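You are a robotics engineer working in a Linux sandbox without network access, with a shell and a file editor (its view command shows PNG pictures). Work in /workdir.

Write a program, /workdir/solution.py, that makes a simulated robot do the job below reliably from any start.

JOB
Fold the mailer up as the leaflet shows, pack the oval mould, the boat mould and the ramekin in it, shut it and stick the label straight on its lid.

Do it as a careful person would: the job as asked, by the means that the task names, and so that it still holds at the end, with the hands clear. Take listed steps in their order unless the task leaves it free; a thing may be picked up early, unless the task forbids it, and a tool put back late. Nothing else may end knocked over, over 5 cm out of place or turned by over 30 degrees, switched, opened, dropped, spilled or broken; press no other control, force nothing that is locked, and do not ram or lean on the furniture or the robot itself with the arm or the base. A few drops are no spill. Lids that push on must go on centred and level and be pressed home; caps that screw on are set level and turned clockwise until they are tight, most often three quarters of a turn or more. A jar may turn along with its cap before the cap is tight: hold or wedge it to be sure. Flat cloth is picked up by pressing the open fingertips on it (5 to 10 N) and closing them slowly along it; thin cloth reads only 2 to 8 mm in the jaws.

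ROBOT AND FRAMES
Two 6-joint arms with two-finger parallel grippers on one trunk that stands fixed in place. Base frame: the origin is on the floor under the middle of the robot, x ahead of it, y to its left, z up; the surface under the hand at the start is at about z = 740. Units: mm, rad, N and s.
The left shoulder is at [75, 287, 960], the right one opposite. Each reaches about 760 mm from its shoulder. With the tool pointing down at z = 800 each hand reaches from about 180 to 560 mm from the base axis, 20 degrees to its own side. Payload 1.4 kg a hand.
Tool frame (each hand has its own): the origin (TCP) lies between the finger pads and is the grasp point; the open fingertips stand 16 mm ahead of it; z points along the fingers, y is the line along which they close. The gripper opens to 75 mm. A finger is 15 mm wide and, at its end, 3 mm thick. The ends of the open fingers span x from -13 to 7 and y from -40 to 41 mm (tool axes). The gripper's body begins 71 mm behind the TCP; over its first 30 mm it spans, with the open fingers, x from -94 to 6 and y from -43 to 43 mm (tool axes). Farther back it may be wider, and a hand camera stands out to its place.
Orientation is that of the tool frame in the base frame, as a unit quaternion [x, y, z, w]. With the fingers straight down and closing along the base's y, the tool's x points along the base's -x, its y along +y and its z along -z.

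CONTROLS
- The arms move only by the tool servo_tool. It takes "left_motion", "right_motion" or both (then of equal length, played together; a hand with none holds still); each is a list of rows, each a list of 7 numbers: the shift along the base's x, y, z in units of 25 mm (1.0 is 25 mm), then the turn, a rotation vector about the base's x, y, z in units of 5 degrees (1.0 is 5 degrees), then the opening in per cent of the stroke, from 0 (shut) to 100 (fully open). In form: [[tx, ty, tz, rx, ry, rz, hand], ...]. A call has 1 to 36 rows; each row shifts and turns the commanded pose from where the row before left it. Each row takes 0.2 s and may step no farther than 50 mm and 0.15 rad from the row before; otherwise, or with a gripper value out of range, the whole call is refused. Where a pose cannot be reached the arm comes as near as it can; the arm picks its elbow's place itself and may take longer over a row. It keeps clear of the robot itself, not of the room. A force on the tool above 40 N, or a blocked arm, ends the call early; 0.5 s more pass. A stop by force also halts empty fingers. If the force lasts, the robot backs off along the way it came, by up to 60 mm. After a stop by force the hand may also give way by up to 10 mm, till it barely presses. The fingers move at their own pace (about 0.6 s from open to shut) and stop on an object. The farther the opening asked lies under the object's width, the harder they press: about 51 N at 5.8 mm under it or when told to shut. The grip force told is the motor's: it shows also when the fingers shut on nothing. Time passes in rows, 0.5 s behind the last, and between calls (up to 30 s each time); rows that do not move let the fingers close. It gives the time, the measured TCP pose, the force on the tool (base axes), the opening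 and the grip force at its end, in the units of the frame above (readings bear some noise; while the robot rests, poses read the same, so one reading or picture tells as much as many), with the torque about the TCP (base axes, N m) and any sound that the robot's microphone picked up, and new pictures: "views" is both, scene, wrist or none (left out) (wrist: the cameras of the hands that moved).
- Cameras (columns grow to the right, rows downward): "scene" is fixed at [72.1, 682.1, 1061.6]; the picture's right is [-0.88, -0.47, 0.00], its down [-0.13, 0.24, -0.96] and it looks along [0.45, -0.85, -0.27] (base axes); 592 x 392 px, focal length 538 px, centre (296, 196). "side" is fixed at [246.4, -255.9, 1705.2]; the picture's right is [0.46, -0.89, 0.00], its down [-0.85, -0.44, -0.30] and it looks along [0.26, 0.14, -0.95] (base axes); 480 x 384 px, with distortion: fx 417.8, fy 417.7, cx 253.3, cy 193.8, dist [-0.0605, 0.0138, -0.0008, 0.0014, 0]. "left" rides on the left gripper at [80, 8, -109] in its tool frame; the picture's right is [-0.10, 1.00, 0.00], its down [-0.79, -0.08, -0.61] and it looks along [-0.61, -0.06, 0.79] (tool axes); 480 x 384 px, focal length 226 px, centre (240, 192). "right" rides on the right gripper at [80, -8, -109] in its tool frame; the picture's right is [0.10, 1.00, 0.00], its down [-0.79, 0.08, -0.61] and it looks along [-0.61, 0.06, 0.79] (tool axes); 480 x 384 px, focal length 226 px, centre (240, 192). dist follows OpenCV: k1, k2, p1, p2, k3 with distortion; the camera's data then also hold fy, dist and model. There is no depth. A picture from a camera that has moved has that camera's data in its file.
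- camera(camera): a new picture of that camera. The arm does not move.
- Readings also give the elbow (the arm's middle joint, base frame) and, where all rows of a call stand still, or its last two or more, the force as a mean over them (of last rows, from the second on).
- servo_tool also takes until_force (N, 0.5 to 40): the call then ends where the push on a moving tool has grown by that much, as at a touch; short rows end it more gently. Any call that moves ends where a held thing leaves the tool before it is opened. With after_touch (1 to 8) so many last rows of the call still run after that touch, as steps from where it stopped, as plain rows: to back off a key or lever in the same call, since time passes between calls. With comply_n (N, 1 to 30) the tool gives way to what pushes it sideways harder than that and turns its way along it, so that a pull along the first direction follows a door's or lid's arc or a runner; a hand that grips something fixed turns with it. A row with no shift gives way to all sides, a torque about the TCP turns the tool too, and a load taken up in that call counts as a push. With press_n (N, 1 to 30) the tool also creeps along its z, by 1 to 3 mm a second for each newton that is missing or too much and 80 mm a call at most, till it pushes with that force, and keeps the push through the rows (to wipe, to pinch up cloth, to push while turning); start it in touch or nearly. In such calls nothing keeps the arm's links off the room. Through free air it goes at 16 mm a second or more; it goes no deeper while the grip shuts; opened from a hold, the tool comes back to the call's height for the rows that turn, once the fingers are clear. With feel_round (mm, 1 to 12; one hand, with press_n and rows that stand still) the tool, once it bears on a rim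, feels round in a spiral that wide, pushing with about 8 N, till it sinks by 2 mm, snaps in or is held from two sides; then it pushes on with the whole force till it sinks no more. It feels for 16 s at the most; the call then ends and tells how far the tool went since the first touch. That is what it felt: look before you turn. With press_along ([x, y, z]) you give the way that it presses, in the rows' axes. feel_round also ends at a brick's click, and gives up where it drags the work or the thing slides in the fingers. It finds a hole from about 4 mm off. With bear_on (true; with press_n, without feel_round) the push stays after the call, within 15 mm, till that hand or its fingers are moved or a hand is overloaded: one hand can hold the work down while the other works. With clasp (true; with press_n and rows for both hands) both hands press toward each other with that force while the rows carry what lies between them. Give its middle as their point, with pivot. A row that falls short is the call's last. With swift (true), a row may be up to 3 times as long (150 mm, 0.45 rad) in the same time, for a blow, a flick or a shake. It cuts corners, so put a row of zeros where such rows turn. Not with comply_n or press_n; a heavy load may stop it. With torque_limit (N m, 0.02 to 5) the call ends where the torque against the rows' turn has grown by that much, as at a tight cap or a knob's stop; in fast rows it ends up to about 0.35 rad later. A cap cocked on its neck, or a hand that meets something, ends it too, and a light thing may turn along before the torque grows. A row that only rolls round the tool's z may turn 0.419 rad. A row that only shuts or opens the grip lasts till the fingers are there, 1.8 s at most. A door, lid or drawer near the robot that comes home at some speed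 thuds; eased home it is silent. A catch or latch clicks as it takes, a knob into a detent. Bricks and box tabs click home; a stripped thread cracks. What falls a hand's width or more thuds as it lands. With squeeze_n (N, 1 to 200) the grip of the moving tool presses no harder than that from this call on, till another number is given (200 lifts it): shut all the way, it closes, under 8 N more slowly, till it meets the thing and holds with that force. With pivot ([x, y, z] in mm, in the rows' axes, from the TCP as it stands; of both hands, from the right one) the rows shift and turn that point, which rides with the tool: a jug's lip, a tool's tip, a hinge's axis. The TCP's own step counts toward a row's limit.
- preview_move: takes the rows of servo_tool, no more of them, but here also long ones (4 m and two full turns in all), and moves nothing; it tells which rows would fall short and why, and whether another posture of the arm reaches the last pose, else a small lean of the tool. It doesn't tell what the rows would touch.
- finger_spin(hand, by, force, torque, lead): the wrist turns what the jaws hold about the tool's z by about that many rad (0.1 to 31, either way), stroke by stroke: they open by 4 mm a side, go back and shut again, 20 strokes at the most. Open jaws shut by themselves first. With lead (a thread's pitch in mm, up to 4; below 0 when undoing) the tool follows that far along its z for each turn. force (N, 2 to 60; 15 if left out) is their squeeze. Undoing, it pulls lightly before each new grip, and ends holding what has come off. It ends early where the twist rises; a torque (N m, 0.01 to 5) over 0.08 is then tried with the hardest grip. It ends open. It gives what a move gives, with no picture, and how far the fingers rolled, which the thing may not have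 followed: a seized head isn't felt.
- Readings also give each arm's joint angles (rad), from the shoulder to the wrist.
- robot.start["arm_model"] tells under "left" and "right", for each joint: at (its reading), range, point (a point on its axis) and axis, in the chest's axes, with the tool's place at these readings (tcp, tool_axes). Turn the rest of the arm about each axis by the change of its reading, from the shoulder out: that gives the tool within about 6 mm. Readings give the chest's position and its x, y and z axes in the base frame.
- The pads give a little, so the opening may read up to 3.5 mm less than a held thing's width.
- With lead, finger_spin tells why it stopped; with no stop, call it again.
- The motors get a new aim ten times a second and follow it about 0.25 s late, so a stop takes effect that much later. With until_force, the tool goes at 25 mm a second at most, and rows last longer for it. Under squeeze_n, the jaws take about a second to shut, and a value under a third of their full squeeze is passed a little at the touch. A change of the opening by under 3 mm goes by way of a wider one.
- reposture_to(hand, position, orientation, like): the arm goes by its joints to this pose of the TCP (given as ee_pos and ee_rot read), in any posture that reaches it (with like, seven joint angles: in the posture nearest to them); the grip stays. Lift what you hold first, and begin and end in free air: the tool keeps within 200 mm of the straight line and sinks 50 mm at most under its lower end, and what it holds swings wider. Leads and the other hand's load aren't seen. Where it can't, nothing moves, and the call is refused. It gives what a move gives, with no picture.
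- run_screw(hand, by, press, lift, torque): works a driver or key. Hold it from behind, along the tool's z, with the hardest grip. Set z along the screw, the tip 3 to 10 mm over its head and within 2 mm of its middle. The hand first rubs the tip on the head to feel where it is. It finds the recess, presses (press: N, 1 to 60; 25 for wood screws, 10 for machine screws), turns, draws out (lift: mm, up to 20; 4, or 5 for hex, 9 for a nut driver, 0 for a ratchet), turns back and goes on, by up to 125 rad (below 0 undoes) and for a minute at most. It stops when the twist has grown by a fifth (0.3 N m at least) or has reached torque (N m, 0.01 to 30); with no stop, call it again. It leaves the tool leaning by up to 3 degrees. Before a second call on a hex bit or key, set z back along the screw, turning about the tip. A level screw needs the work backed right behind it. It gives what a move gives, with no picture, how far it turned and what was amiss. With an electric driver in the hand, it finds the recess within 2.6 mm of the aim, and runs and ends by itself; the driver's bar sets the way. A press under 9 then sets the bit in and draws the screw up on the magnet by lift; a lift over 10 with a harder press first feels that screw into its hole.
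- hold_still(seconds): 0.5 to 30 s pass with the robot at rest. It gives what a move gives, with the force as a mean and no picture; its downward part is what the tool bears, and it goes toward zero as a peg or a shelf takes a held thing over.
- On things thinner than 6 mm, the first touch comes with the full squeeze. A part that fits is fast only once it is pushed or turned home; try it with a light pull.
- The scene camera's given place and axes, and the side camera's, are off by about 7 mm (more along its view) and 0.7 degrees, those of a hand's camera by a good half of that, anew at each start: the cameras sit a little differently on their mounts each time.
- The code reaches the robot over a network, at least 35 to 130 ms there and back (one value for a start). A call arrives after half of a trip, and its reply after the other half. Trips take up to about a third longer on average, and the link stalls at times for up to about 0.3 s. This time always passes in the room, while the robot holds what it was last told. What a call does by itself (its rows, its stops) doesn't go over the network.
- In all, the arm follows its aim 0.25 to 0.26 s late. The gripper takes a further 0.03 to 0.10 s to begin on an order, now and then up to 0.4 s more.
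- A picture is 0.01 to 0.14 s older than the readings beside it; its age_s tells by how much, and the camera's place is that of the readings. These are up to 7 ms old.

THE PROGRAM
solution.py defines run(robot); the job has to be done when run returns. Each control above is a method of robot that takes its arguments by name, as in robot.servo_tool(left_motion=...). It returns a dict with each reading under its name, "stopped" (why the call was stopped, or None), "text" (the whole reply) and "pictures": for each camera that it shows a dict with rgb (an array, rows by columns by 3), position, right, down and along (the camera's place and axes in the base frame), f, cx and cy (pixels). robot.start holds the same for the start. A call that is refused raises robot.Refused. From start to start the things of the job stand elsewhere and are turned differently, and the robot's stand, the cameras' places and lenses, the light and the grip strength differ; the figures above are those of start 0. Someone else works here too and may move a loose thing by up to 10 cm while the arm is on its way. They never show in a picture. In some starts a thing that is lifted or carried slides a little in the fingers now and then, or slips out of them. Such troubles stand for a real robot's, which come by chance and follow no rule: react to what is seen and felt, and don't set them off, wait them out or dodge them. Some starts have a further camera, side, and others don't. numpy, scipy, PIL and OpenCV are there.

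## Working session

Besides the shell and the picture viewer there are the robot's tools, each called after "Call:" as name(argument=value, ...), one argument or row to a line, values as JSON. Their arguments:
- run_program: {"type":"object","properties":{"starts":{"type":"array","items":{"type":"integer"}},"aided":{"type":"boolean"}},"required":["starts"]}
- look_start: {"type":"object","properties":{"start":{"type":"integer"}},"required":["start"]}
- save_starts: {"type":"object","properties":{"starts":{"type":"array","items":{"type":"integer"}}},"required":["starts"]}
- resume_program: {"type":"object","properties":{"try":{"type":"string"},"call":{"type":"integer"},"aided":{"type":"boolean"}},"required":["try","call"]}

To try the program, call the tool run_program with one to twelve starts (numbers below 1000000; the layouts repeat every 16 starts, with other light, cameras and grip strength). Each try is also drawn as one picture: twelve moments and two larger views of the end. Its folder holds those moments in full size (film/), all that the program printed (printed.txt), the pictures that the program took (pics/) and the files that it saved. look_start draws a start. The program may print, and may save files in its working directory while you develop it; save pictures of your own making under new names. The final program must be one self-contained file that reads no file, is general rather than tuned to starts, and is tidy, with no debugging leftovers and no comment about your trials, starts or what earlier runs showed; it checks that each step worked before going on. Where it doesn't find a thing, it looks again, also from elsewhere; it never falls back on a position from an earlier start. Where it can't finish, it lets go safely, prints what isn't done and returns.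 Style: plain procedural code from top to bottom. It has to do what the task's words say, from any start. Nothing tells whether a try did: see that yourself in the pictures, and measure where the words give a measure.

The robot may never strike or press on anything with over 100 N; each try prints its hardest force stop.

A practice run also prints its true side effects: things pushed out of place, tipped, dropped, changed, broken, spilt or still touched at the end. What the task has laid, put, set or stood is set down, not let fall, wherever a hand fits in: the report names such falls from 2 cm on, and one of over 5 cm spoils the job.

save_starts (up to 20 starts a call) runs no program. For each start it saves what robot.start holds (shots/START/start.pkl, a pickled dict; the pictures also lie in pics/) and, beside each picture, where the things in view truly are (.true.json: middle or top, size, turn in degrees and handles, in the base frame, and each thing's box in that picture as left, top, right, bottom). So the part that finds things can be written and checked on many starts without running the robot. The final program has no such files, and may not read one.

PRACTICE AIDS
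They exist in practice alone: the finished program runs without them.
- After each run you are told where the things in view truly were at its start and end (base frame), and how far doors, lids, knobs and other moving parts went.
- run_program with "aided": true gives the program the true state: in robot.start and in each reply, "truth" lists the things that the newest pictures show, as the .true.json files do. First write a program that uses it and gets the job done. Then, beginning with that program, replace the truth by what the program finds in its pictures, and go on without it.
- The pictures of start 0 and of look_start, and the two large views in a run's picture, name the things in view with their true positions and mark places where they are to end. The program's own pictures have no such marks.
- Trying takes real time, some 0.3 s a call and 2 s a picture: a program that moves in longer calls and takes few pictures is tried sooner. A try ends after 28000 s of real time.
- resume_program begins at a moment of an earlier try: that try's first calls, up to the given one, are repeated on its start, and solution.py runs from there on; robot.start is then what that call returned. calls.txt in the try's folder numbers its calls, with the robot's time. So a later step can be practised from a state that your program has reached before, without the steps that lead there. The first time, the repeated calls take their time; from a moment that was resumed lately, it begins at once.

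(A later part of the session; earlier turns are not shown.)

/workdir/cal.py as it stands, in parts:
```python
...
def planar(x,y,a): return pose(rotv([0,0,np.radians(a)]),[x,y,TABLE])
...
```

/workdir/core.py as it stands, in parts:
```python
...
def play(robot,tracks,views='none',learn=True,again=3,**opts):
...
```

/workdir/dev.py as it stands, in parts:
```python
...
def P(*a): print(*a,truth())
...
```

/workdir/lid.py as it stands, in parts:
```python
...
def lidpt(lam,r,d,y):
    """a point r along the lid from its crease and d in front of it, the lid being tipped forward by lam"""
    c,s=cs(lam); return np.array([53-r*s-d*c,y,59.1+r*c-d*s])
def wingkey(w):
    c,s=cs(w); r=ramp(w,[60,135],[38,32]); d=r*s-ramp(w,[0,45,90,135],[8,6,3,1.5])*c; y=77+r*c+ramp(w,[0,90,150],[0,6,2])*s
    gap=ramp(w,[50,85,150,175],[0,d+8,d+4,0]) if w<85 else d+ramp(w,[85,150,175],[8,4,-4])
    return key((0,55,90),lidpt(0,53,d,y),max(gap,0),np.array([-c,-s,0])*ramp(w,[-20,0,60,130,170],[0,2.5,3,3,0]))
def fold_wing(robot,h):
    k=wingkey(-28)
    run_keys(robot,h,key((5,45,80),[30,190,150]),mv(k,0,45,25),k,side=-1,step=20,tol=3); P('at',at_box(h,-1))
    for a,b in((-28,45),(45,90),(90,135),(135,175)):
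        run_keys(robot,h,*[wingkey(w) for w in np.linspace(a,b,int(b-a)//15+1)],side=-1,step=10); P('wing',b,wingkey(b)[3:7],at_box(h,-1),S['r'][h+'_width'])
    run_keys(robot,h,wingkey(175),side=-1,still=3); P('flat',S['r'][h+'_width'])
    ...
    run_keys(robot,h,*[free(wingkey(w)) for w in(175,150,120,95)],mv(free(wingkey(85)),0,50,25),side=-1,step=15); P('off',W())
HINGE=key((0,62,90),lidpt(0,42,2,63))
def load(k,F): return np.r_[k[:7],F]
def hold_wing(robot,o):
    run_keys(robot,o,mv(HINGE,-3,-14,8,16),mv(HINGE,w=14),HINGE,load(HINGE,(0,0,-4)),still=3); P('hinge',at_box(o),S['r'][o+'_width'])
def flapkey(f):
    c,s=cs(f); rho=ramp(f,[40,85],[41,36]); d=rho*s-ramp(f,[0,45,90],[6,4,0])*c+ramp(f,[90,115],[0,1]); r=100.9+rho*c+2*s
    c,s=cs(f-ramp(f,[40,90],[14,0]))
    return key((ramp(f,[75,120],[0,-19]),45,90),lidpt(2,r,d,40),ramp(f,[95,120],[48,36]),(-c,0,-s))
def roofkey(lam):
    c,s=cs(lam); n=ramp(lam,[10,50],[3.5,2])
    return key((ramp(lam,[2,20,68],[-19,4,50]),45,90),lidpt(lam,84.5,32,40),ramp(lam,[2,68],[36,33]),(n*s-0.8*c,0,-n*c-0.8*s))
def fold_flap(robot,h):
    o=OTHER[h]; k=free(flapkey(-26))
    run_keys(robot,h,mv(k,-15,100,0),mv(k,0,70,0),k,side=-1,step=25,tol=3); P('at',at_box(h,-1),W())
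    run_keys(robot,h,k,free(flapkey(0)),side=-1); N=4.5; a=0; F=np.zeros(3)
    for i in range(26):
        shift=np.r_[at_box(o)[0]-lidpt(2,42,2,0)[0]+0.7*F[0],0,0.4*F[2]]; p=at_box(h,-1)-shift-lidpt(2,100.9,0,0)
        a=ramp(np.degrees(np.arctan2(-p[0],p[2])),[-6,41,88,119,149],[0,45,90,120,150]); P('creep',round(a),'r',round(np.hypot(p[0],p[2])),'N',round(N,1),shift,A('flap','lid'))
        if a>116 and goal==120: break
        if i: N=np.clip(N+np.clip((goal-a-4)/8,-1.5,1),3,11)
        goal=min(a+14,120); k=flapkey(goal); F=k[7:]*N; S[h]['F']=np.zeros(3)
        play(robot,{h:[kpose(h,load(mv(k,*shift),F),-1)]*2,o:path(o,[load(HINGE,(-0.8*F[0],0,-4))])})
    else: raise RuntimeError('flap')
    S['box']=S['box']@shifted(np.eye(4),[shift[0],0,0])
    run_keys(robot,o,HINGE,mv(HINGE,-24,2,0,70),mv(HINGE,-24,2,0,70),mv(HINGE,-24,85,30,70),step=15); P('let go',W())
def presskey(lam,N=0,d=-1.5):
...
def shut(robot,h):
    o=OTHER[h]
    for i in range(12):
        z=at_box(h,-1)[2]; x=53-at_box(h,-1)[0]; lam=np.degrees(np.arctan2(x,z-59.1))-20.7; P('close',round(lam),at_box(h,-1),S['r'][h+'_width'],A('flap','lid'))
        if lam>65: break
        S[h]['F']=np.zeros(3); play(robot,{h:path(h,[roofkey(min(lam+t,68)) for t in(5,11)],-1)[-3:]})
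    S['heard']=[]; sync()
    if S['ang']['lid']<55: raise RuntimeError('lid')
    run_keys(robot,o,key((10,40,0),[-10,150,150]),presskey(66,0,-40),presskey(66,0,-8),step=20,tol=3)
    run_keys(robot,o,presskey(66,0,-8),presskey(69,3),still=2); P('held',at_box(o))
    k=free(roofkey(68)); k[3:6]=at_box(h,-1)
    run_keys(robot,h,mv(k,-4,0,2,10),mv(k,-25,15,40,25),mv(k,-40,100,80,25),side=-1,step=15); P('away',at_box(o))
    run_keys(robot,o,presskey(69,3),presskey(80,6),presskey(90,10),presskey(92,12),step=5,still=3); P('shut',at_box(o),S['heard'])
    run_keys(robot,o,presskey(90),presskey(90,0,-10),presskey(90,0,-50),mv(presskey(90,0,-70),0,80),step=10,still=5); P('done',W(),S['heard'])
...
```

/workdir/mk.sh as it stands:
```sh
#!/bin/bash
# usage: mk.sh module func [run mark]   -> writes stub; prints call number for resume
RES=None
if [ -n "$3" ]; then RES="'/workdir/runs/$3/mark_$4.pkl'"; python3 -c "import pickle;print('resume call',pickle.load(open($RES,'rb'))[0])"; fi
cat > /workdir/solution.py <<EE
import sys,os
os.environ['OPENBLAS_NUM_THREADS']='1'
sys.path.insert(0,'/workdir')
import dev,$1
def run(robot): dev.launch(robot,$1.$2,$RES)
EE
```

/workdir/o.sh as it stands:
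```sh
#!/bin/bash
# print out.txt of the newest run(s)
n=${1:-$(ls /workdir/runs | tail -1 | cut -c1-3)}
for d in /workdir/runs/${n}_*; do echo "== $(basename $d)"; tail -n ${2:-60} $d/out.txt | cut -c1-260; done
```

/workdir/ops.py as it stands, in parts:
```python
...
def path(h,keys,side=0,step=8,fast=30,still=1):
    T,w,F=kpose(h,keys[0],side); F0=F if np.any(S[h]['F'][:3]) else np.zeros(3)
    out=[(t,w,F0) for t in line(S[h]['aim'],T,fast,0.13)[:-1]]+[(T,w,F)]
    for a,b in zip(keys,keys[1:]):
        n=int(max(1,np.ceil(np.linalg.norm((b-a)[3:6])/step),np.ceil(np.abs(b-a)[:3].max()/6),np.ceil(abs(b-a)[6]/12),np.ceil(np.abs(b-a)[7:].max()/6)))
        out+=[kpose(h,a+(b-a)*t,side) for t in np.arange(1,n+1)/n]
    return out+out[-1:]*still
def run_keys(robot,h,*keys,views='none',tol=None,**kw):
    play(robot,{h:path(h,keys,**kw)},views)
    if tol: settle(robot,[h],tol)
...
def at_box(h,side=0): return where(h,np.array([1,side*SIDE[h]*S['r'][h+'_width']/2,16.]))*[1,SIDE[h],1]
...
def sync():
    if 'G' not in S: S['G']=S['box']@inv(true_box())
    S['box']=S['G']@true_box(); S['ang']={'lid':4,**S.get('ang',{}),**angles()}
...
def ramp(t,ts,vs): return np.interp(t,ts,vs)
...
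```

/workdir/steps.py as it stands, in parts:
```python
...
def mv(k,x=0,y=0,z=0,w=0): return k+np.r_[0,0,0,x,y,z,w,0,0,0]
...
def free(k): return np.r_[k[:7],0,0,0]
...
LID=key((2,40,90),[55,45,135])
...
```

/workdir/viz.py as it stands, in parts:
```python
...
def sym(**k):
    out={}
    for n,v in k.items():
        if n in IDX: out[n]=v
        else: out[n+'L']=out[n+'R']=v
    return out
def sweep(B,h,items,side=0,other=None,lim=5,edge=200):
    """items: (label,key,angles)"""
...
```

```bash
cd /workdir && ./o.sh "" 100 | grep -v -E '^[0-9]+ (rolled|under|60|side|ear|wing|flat|grip|over|off|at|lid|hinge|MARK|seat|tuck) ' | cut -c1-130
```

```text
== 064_start11
114 STOP stopped in row 8 (right hand): the held thing left the tool; the comma
116 (9.7, 9.5) [-3.3 78.4 13.5] 9.6 2.6 ['click'] Rtop=84.1 Rinner=96.3 Rinner=96 Rtop=84 @[399.0, -1.0, 741.0] 1 t0
141 STOP stopped in row 8 (left hand): the held thing left the tool; the comman
143 (9.7, 9.1) [-3.  77.7 14.8] 10.5 3.6 [] Ltop=70.3 Linner=108.2 Linner=108 @[399.0, -5.0, 741.0] 1 t0
147 (10.0, 9.6) [-2.2 79.1 18.9] 9.7 2.8 [] Ltop=76.7 Linner=103.6 Linner=104 Ltop=77 @[398.0, -4.0, 741.0] 1 t0
151 (10.0, 9.8) [-2.4 79.7 15.8] 9.8 3.4 ['click'] Ltop=81.8 Linner=98.6 Linner=99 Ltop=82 @[397.0, -3.0, 742.0] 1 t0
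184 creep 0 r 41 N 4.5 [2.4 0.  0. ] flap=2.5 lid=1.9 flap=2 @[405.0, 8.0, 742.0] 3 t1
185 creep 16 r 40 N 4.5 [-1.5  0.  -0. ] flap=11.3 lid=3.0 flap=11 @[405.0, 8.0, 742.0] 3 t0
186 creep 20 r 42 N 3.8 [-0.7  0.  -0.4] flap=14.1 lid=3.2 flap=14 @[405.0, 8.0, 741.0] 3 t0
187 creep 21 r 42 N 4.5 [-1.8  0.  -0.6] flap=15.9 lid=3.3 flap=16 @[405.0, 8.0, 741.0] 3 t0
188 creep 35 r 42 N 5.5 [-1.6  0.  -0.8] flap=31.0 lid=3.4 flap=31 @[405.0, 9.0, 741.0] 2 t0
189 creep 53 r 41 N 5.0 [-1.5  0.  -1.2] flap=51.4 lid=3.5 flap=51 @[405.0, 9.0, 741.0] 2 t0
190 creep 55 r 41 N 4.0 [-0.6  0.  -1.4] flap=54.1 lid=3.5 flap=54 @[405.0, 9.0, 742.0] 2 t0
191 creep 61 r 35 N 5.0 [-0.5  0.  -1.8] flap=59.6 lid=3.5 flap=60 @[405.0, 9.0, 742.0] 2 t0
192 creep 60 r 32 N 5.6 [-0.1  0.  -2.1] flap=61.3 lid=3.6 flap=61 lid=4 @[405.0, 9.0, 742.0] 2 t0
193 creep 61 r 31 N 6.6 [-0.8  0.  -2.5] flap=61.5 lid=3.6  @[405.0, 9.0, 742.0] 2 t0
194 creep 61 r 31 N 7.6 [-1.   0.  -2.8] flap=62.3 lid=3.6  @[405.0, 9.0, 742.0] 2 t0
195 creep 64 r 32 N 8.6 [-0.4  0.  -3.2] flap=64.0 lid=3.7 flap=64 @[405.0, 9.0, 742.0] 2 t0
196 creep 63 r 27 N 9.5 [-0.3  0.  -3.6] flap=64.8 lid=3.7  @[406.0, 9.0, 742.0] 2 t0
197 creep 63 r 28 N 10.5 [-0.7  0.  -4. ] flap=65.0 lid=3.7  @[406.0, 9.0, 742.0] 2 t0
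198 creep 66 r 32 N 11.0 [-0.4  0.  -4.2] flap=66.2 lid=3.9 flap=66 @[406.0, 9.0, 742.0] 2 t0
199 creep 66 r 26 N 11.0 [-0.1  0.  -4.3] flap=67.8 lid=3.9 flap=68 @[406.0, 9.0, 742.0] 2 t0
200 creep 66 r 26 N 11.0 [-0.1  0.  -4.3] flap=68.0 lid=3.9  @[406.0, 9.0, 742.0] 2 t0
201 creep 66 r 28 N 11.0 [-0.7  0.  -4.3] flap=68.2 lid=3.9  @[406.0, 9.0, 742.0] 2 t0
202 creep 72 r 30 N 11.0 [-0.4  0.  -4.3] flap=74.3 lid=4.0 flap=74 @[406.0, 9.0, 742.0] 2 t0
203 creep 96 r 47 N 11.0 [ 0.5  0.  -4.4] flap=97.7 lid=6.5 flap=98 lid=6 @[404.0, 8.0, 745.0] 3 t3
204 creep 112 r 33 N 9.5 [ 0.6  0.  -3.6] flap=111.8 lid=9.6 flap=112 lid=10 @[400.0, 5.0, 751.0] 7 t8
205 creep 121 r 28 N 8.8 [-0.3  0.  -3. ] flap=115.0 lid=9.5 flap=115 @[398.0, 4.0, 752.0] 8 t9
206 STOP stopped in row 5 (right hand): the held thing left the tool; the comma
207 let go front~90.9 back=89.3 lid=3.4 Lwing=158 flap=137 lid=3 @[418.0, -1.0, 742.0] 10 t0
207 close -6 [ 35.7  46.  124.8] 35.7 flap=137.0 lid=3.4  @[418.0, -1.0, 742.0] 10 t0
208 close 11 [ 10.5  44.7 127.4] 35.7 flap=136.7 lid=2.7  @[394.0, -3.0, 741.0] 9 t0
209 close 14 [  8.5  40.5 124.4] 35.8 flap=133.6 lid=9.7 Lwing=154 back=91 flap=134 lid=10 @[413.0, 6.0, 741.0] 3 t0
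210 close 20 [ -2.6  41.8 123.1] 35.7 flap=133.2 lid=11.6 lid=12 @[404.0, 5.0, 741.0] 2 t0
211 close 25 [ -7.6  41.8 118.3] 34.0 flap=135.7 lid=16.5 Lwing=156 flap=136 lid=16 @[403.0, 5.0, 741.0] 2 t0
212 close 29 [-11.2  41.8 114.1] 35.2 flap=135.4 lid=20.4 lid=20 @[403.0, 5.0, 741.0] 2 t0
213 close 31 [-14.5  41.  111.5] 35.2 flap=135.5 lid=23.8 lid=24 @[403.0, 5.0, 741.0] 2 t0
214 close 35 [-15.9  40.9 106.4] 34.8 flap=136.4 lid=27.5 lid=28 @[403.0, 5.0, 741.0] 2 t0
215 close 38 [-19.1  39.1 103. ] 37.7 flap=136.1 lid=28.7  @[402.0, 6.0, 742.0] 2 t0
216 close 41 [-19.7  39.1  99. ] 33.9 flap=137.9 lid=33.9 Lwing=158 flap=138 lid=34 @[403.0, 6.0, 741.0] 2 t0
217 close 44 [-22.1  38.5  94.9] 33.9 flap=138.0 lid=37.5 lid=38 @[403.0, 6.0, 741.0] 2 t0
218 close 47 [-22.6  38.2  90.8] 33.9 flap=138.0 lid=41.3 lid=41 @[403.0, 7.0, 741.0] 2 t0
219 Traceback (most recent call last):
  File "/workdir/dev.py", line 20, in launch
    try: fn(robot)
         ~~^^^^^^^
  File "/workdir/lid.py", line 68, in t
    swap(robot,R); sync(); fold_ear(robot,L,-1); sync(); anchor(R); roll_side(robot,L); mark('sideL'); lid(robot)
                                                                                                       ~~~^^^^^^^
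  File "/workdir/lid.py", line 64, in lid
    fold_flap(robot,R); mark('flap'); shut(robot,R); robot.camera(camera='side'); robot.camera(camera='scene'); P(W())
                                      ~~~~^^^^^^^^^
  File "/workdir/lid.py", line 51, in shut
    if S['ang']['lid']<55: raise RuntimeError('lid')
                           ^^^^^^^^^^^^^^^^^^^^^^^^^
RuntimeError: lid

219 END real 280 cpu 5 sim 434.3
```

```bash
cd /workdir && python3 - <<'E'
s=open('lid.py').read()
a=s.index("def wingkey"); b=s.index("def fold_wing")
s=s[:a]+'''def wingkey(w):
    c,s=cs(w); r=ramp(w,[60,135],[36,28]); d=r*s-ramp(w,[0,45,90,135],[8,6,3,1.5])*c; y=77+r*c+ramp(w,[0,90,150],[0,6,2])*s
    gap=ramp(w,[50,85,150,175],[0,d+8,d+4,0]) if w<85 else d+ramp(w,[85,150,175],[8,4,-4])
    return key((0,ramp(w,[60,160],[55,74]),90),lidpt(0,45,d,y),max(gap,0),np.array([-c,-s,0])*ramp(w,[-20,0,60,130,170],[0,2.5,3,3,0]))
'''+s[b:]
s=s.replace("HINGE=key((0,62,90),lidpt(0,42,2,63))","HINGE=key((0,74,90),lidpt(0,45,2,52))")
s=s.replace("run_keys(robot,o,mv(HINGE,-3,-14,8,16),mv(HINGE,w=14),HINGE,load(HINGE,(0,0,-4)),still=3)","run_keys(robot,o,HINGE,load(HINGE,(0,0,-4)),still=2)")
s=s.replace("lidpt(2,42,2,0)","lidpt(2,45,2,0)")
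s=s.replace("mv(HINGE,-24,2,0,70),mv(HINGE,-24,2,0,70),mv(HINGE,-24,85,30,70)","mv(HINGE,-24,6,0,70),mv(HINGE,-24,6,0,70),mv(HINGE,-24,95,25,70)")
a=s.index("def roofkey"); b=s.index("def fold_flap")
s=s[:a]+'''def roofkey(lam,r,N):
    c,s=cs(lam); n=ramp(lam,[10,50],[3.5,2])
    return key((ramp(lam,[2,20,68],[-19,2,48]),45,90),lidpt(lam,r,-1.5,40),35,(n*s-N*c,0,-n*c-N*s))
'''+s[b:]
a=s.index("    for i in range(12):"); b=s.index("    S['heard']=[]; sync()")
s=s[:a]+'''    p=at_box(h,1)-[53,0,59.1]; r=np.hypot(p[0],p[2]); N=1; lam=0
    for i in range(20):
        p=at_box(h,1)-[53,0,59.1]; was=lam; lam=np.degrees(np.arctan2(-p[0],p[2]))+1; lam+=ramp(lam,[30,55],[0,1])*(np.degrees(np.arccos(min(1,p[2]/r)))+1-lam)
        P('close',round(lam),round(N,1),at_box(h,1),at_box(h,-1),A('flap','lid'))
        if lam>66: break
        if i: N=np.clip(N+np.clip((7-lam+was)/8,-1,0.6),0,5)
        S[h]['F']=np.zeros(3); play(robot,{h:path(h,[roofkey(min(lam+t,70),r,N) for t in(5,10)],1)[-3:]})
'''+s[b:]
s=s.replace("k=free(roofkey(68)); k[3:6]=at_box(h,-1)","k=free(roofkey(68,r,0)); k[3:6]=at_box(h,-1)")
s=s.replace("if S['ang']['lid']<55","if S['ang']['lid']<55 or S['ang']['flap']<100")
open('lid.py','w').write(s)
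E
cat > t1.py <<'E'
from viz import *
import lid,ops
from lid import *
B=planar(412,0,0)
base=sym(front=90,back=88,lid=0,outer=90,top=90,inner=90,fear=90,bear=90,wing=0)
sweep(B,L,[(w,wingkey(w),{**base,'wingL':max(w,0)}) for w in(-28,45,90,135,172)],side=-1,other=LID,lim=4)
sweep(B,L,[(f,HINGE,{**base,'flap':f,'wingL':172}) for f in(45,65,90,120)],other=flapkey(90),lim=12)
E
python3 t1.py; ./mk.sh lid t 047_start11 ears
```

```text
-28:   LR 
45: f-/wingL=-1 f+/wingL=-0  LR 
90: f-/wingL=2 f+/lid=4  LR 
135: f+/lid=-0 f+/wingL=0 f-/wingL=1  LR 
172: f+/lid=-6 f+/wingL=-6 f-/wingL=1  LR 
45: f+/lid=-7 f+/wingL=-6 f-/wingL=-1 f-/lid=2 f+/flap=9 f-/flap=10  LR 
65: f+/lid=-7 f+/wingL=-6 f-/wingL=-1 f-/lid=2 f+/flap=9 f-/flap=10  LR 
90: f+/lid=-7 f+/wingL=-6 f-/wingL=-1 f-/lid=2 f+/flap=9 f-/flap=9  LR 
120: f+/lid=-7 f+/wingL=-6 f-/wingL=-1 f-/lid=2 f-/flap=6 f+/flap=8  LR 
resume call 106
```

Call:
resume_program(
  try="047_start11",
  call=106,
  aided=true,
)

```text
start 11: the program ran to its end; ended at 412 s after 91 calls; force stops 0; side effects: sb box lid is still touched; picture: runs/065_start11/film.png
truly, at the start (base frame, mm): mailer middle [427.0, -25.0, 741.0], turned -90.0 degrees; oval mould middle [450.0, -374.0, 749.0], turned -26.0 degrees; mailer inside top [431.0, -25.0, 743.0], turned -90.0 degrees; boat mould middle [470.0, 304.0, 748.0], turned 167.0 degrees; ramekin middle [577.0, 300.0, 751.0], turned 129.0 degrees; label middle [524.0, -355.0, 815.0], turned -90.0 degrees; mailer right front ear middle [348.0, -132.0, 741.0], turned to -0.0 degrees (shut 90.0, open 0.0); mailer left front ear middle [348.0, 83.0, 741.0], turned to -0.0 degrees (shut 90.0, open 0.0); mailer right wall top middle [427.0, -174.0, 741.0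], turned to -0.0 degrees (shut 90.0, open 0.0); mailer right outer wall middle [427.0, -142.0, 741.0], turned to -0.0 degrees (shut 90.0, open 0.0); mailer right inner wall middle [427.0, -206.0, 741.0], turned to -0.0 degrees (shut 90.0, open 0.0); mailer left wall top middle [427.0, 125.0, 741.0], turned to -0.0 degrees (shut 90.0, open 0.0); mailer left outer wall middle [427.0, 93.0, 741.0], turned to -0.0 degrees (shut 90.0, open 0.0); mailer left inner wall middle [427.0, 157.0, 741.0], turned to -0.0 degrees (shut 90.0, open 0.0); mailer front wall middle [347.0, -24.0, 741.0], turned to -0.0 degrees (shut 90.0, open 0.0); mailer right back ear middle [506.0, -132.0, 741.0], turned to 0.0 degrees (shut 90.0, open 0.0)
truly, at the end (base frame, mm): mailer middle [434.0, -8.0, 747.0], turned -91.0 degrees; oval mould middle [450.0, -374.0, 749.0], turned -26.0 degrees; mailer inside top [438.0, -8.0, 748.0], turned -91.0 degrees; boat mould middle [470.0, 304.0, 748.0], turned 167.0 degrees; ramekin middle [577.0, 300.0, 751.0], turned 129.0 degrees; label middle [524.0, -355.0, 815.0], turned -90.0 degrees; mailer tuck flap middle [369.0, -7.0, 788.0], turned to 69.5 degrees (shut 90.0, open 0.0); mailer front wall middle [381.0, -8.0, 770.0], turned to 91.0 degrees (shut 90.0, open 0.0); mailer right wall top middle [428.0, -93.0, 804.0], turned to 95.1 degrees (shut 90.0, open 0.0); mailer right lid wing middle [427.0, -105.0, 818.0], turned to -20.9 degrees (shut 90.0, open 0.0); mailer right inner wall middle [431.0, -90.0, 776.0], turned to 84.2 degrees (shut 90.0, open 0.0); mailer lid middle [429.0, -8.0, 810.0], turned to 81.7 degrees (shut 90.0, open 0.0); mailer right outer wall middle [431.0, -97.0, 776.0], turned to 89.5 degrees (shut 90.0, open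 0.0); mailer right back ear middle [459.0, -94.0, 776.0], turned to 89.5 degrees (shut 90.0, open 0.0); mailer left wall top middle [429.0, 77.0, 804.0], turned to 88.3 degrees (shut 90.0, open 0.0); mailer left outer wall middle [432.0, 80.0, 776.0], turned to 89.5 degrees (shut 90.0, open 0.0)
truly, parts that move: mailer right front ear turns from 90 (shut) to 0 (open) degrees: -0 at the start, -0 to 89.5 on the way, 89.4 at the end; mailer left front ear turns from 90 (shut) to 0 (open) degrees: -0 at the start, -41.8 to 163.6 on the way, 89.4 at the end; mailer right wall top turns from 90 (shut) to 0 (open) degrees: -0 at the start, -0 to 98.5 on the way, 95.1 at the end; mailer right outer wall turns from 90 (shut) to 0 (open) degrees: -0 at the start, -0 to 89.8 on the way, 89.5 at the end; mailer right inner wall turns from 90 (shut) to 0 (open) degrees: -0 at the start, -0 to 105.2 on the way, 84.2 at the end; mailer left wall top turns from 90 (shut) to 0 (open) degrees: -0 at the start, -0 to 98.6 on the way, 88.3 at the end; mailer left outer wall turns from 90 (shut) to 0 (open) degrees: -0 at the start, -0 to 90.3 on the way, 89.5 at the end; mailer left inner wall turns from 90 (shut) to 0 (open) degrees: -0 at the start, -0 to 109 on the way, 91 at the end
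```

```bash
cd /workdir && ./o.sh "" 100 | grep -v -E '^[0-9]+ (rolled|under|60|side|ear|flat|grip|over|off|at|lid|MARK|seat|tuck) ' | cut -c1-120
```

```text
== 065_start11
114 STOP stopped in row 8 (right hand): the held thing left the tool; the comma
116 (9.7, 9.3) [-2.6 79.3 15.3] 9.4 2.5 ['click'] Rtop=84.2 Rinner=96.3 Rinner=96 Rtop=84 @[399.0, -1.0, 741.0] 1 t0
142 (9.7, 10.0) [-0.  78.3 18.1] 10.6 4.1 [] Ltop=70.2 Linner=108.3  @[401.0, -4.0, 741.0] 1 t0
146 (9.7, 9.1) [-1.6 79.9 12.1] 9.2 3.7 ['click'] Ltop=83.5 Linner=96.9 Linner=97 Ltop=84 @[401.0, -3.0, 741.0] 1 t0
160 wing 45 [ 31.8 104.6 104.1   0. ] [ 32.9 103.8 102.1] 0.0 Lwing=39 @[403.0, 7.0, 741.0] 3 t0
161 wing 90 [ 20.2  83.  104.1  40.5] [ 14.7  78.1 107.2] 41.1 Lwing=93 @[403.0, 7.0, 741.0] 3 t0
162 wing 135 [ 32.1  59.3 104.1  25.8] [ 36.2  58.3 109. ] 25.7 Lwing=142 back=88 @[406.0, 7.0, 741.0] 3 t0
163 wing 175 [ 49.1  49.3 104.1   0. ] [ 50.4  50.  108.8] 5.2 Lwing=172 @[408.0, 5.0, 742.0] 3 t0
165 hinge [ 53.5  50.3 107.6] 5.3  @[408.0, 5.0, 742.0] 3 t0
168 wing 45 [ 31.8 104.6 104.1   0. ] [ 34.3 106.3 102.9] 0.0 Rwing=22 @[404.0, 4.0, 742.0] 2 t0
169 wing 90 [ 20.2  83.  104.1  40.5] [ 34.2  88.5 106. ] 39.8 Rwing=41 lid=0 @[399.0, 4.0, 742.0] 1 t1
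170 wing 135 [ 32.1  59.3 104.1  25.8] [ 51.8  62.9 115.3] 25.3 Rwing=25 @[400.0, 4.0, 742.0] 3 t1
171 wing 175 [ 49.1  49.3 104.1   0. ] [ 55.7  51.7 109.8] 0.0 Rwing=22 @[401.0, 4.0, 742.0] 3 t0
178 creep 0 r 42 N 4.5 [4.6 0.  0. ] flap=4.8 lid=-1.2 flap=5 @[392.0, 1.0, 742.0] 2 t0
179 creep 16 r 40 N 4.5 [-0.2  0.  -0. ] flap=10.7 lid=2.9 flap=11 lid=3 @[393.0, 1.0, 742.0] 1 t0
180 creep 21 r 41 N 3.7 [-1.9  0.  -0.4] flap=14.2 lid=3.1 back=90 flap=14 @[391.0, -1.0, 742.0] 0 t0
181 creep 32 r 42 N 4.3 [-1.6  0.  -0.6] flap=24.2 lid=3.3 flap=24 @[391.0, -1.0, 741.0] 0 t0
182 creep 45 r 42 N 4.3 [-2.1  0.  -0.9] flap=41.2 lid=3.3 flap=41 @[391.0, -1.0, 741.0] 0 t0
183 creep 61 r 44 N 3.9 [-1.9  0.  -1.2] flap=58.8 lid=3.5 flap=59 @[391.0, -1.0, 741.0] 0 t0
184 creep 86 r 43 N 3.1 [-1.   0.  -1.2] flap=87.1 lid=3.3 flap=87 @[391.0, -2.0, 742.0] 0 t0
185 creep 105 r 43 N 3.0 [-1.2  0.  -1.2] flap=106.2 lid=2.3 flap=106 @[391.0, -2.0, 741.0] 1 t0
186 creep 118 r 35 N 3.0 [-1.3  0.  -1.1] flap=119.0 lid=1.7 flap=119 @[389.0, -3.0, 742.0] 1 t0
187 creep 120 r 36 N 3.0 [-1.3  0.  -1. ] flap=122.4 lid=1.7 flap=122 @[389.0, -3.0, 741.0] 1 t0
188 let go front~91.0 back=90.1 lid=3.4 Lwing=134 @[394.0, -3.0, 741.0] 0 t0
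188 close 1 1 [ 52.6  40.5 128.1] [ 18.   40.5 140. ] flap=121.1 lid=3.4  @[394.0, -3.0, 741.0] 0 t0
189 STOP stopped in row 4 (right hand): the held thing left the tool; the comma
190 close 23 1 [ 26.   39.3 125.3] [ -7.4  39.7 132.2] flap=115.8 lid=21.1 Lwing=103 flap=116 lid=21 @[392.0, -1.0, 741.
191 close 16 0.0 [ 34.5  37.3 129. ] [  1.2  35.7 118.6] flap=106.8 lid=35.3 Rwing=20 flap=107 lid=35 @[428.0, 2.0, 741.
192 close 30 0.6 [ 20.4  42.6 117.5] [-13.9  43.  113.7] flap=96.2 lid=45.4 Rwing=8 flap=96 lid=45 @[421.0, -4.0, 741.0]
193 close 32 0.0 [ 16.6  41.5 119.1] [-15.6  40.9 105.8] flap=97.5 lid=48.3 Rwing=5 lid=48 @[429.0, -4.0, 744.0] -5 t3
194 close 41 0.6 [ 10.   42.7 111. ] [-21.8  42.4  97.4] flap=92.3 lid=55.5 Rwing=-0 flap=92 lid=56 @[426.0, -6.0, 742.0
195 close 60 0.3 [ 0.6 40.7 94.7] [-29.3  40.6  77. ] flap=81.6 lid=69.0 Rwing=-11 flap=82 lid=69 @[427.0, -6.0, 742.0] 
196 close 63 0.0 [-2.4 44.9 91.1] [-25.   43.6  64.6] flap=72.1 lid=72.9 Rwing=-15 flap=72 lid=73 @[435.0, -8.0, 742.0] 
197 close 76 0.4 [-12.4  45.3  77.4] [-36.2  45.1  51.9] flap=69.5 lid=81.7 Rwing=-21 flap=70 lid=82 @[434.0, -8.0, 747.
197 Traceback (most recent call last):
  File "/workdir/dev.py", line 20, in launch
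    try: fn(robot)
         ~~^^^^^^^
  File "/workdir/lid.py", line 71, in t
    swap(robot,R); sync(); fold_ear(robot,L,-1); sync(); anchor(R); roll_side(robot,L); mark('sideL'); lid(robot)
                                                                                                       ~~~^^^^^^^
  File "/workdir/lid.py", line 67, in lid
    fold_flap(robot,R); mark('flap'); shut(robot,R); robot.camera(camera='side'); robot.camera(camera='scene'); P(W())
                                      ~~~~^^^^^^^^^
  File "/workdir/lid.py", line 54, in shut
    if S['ang']['lid']<55 or S['ang']['flap']<100: raise RuntimeError('lid')
                                                   ^^^^^^^^^^^^^^^^^^^^^^^^^
RuntimeError: lid

197 END real 254 cpu 5 sim 411.6
```

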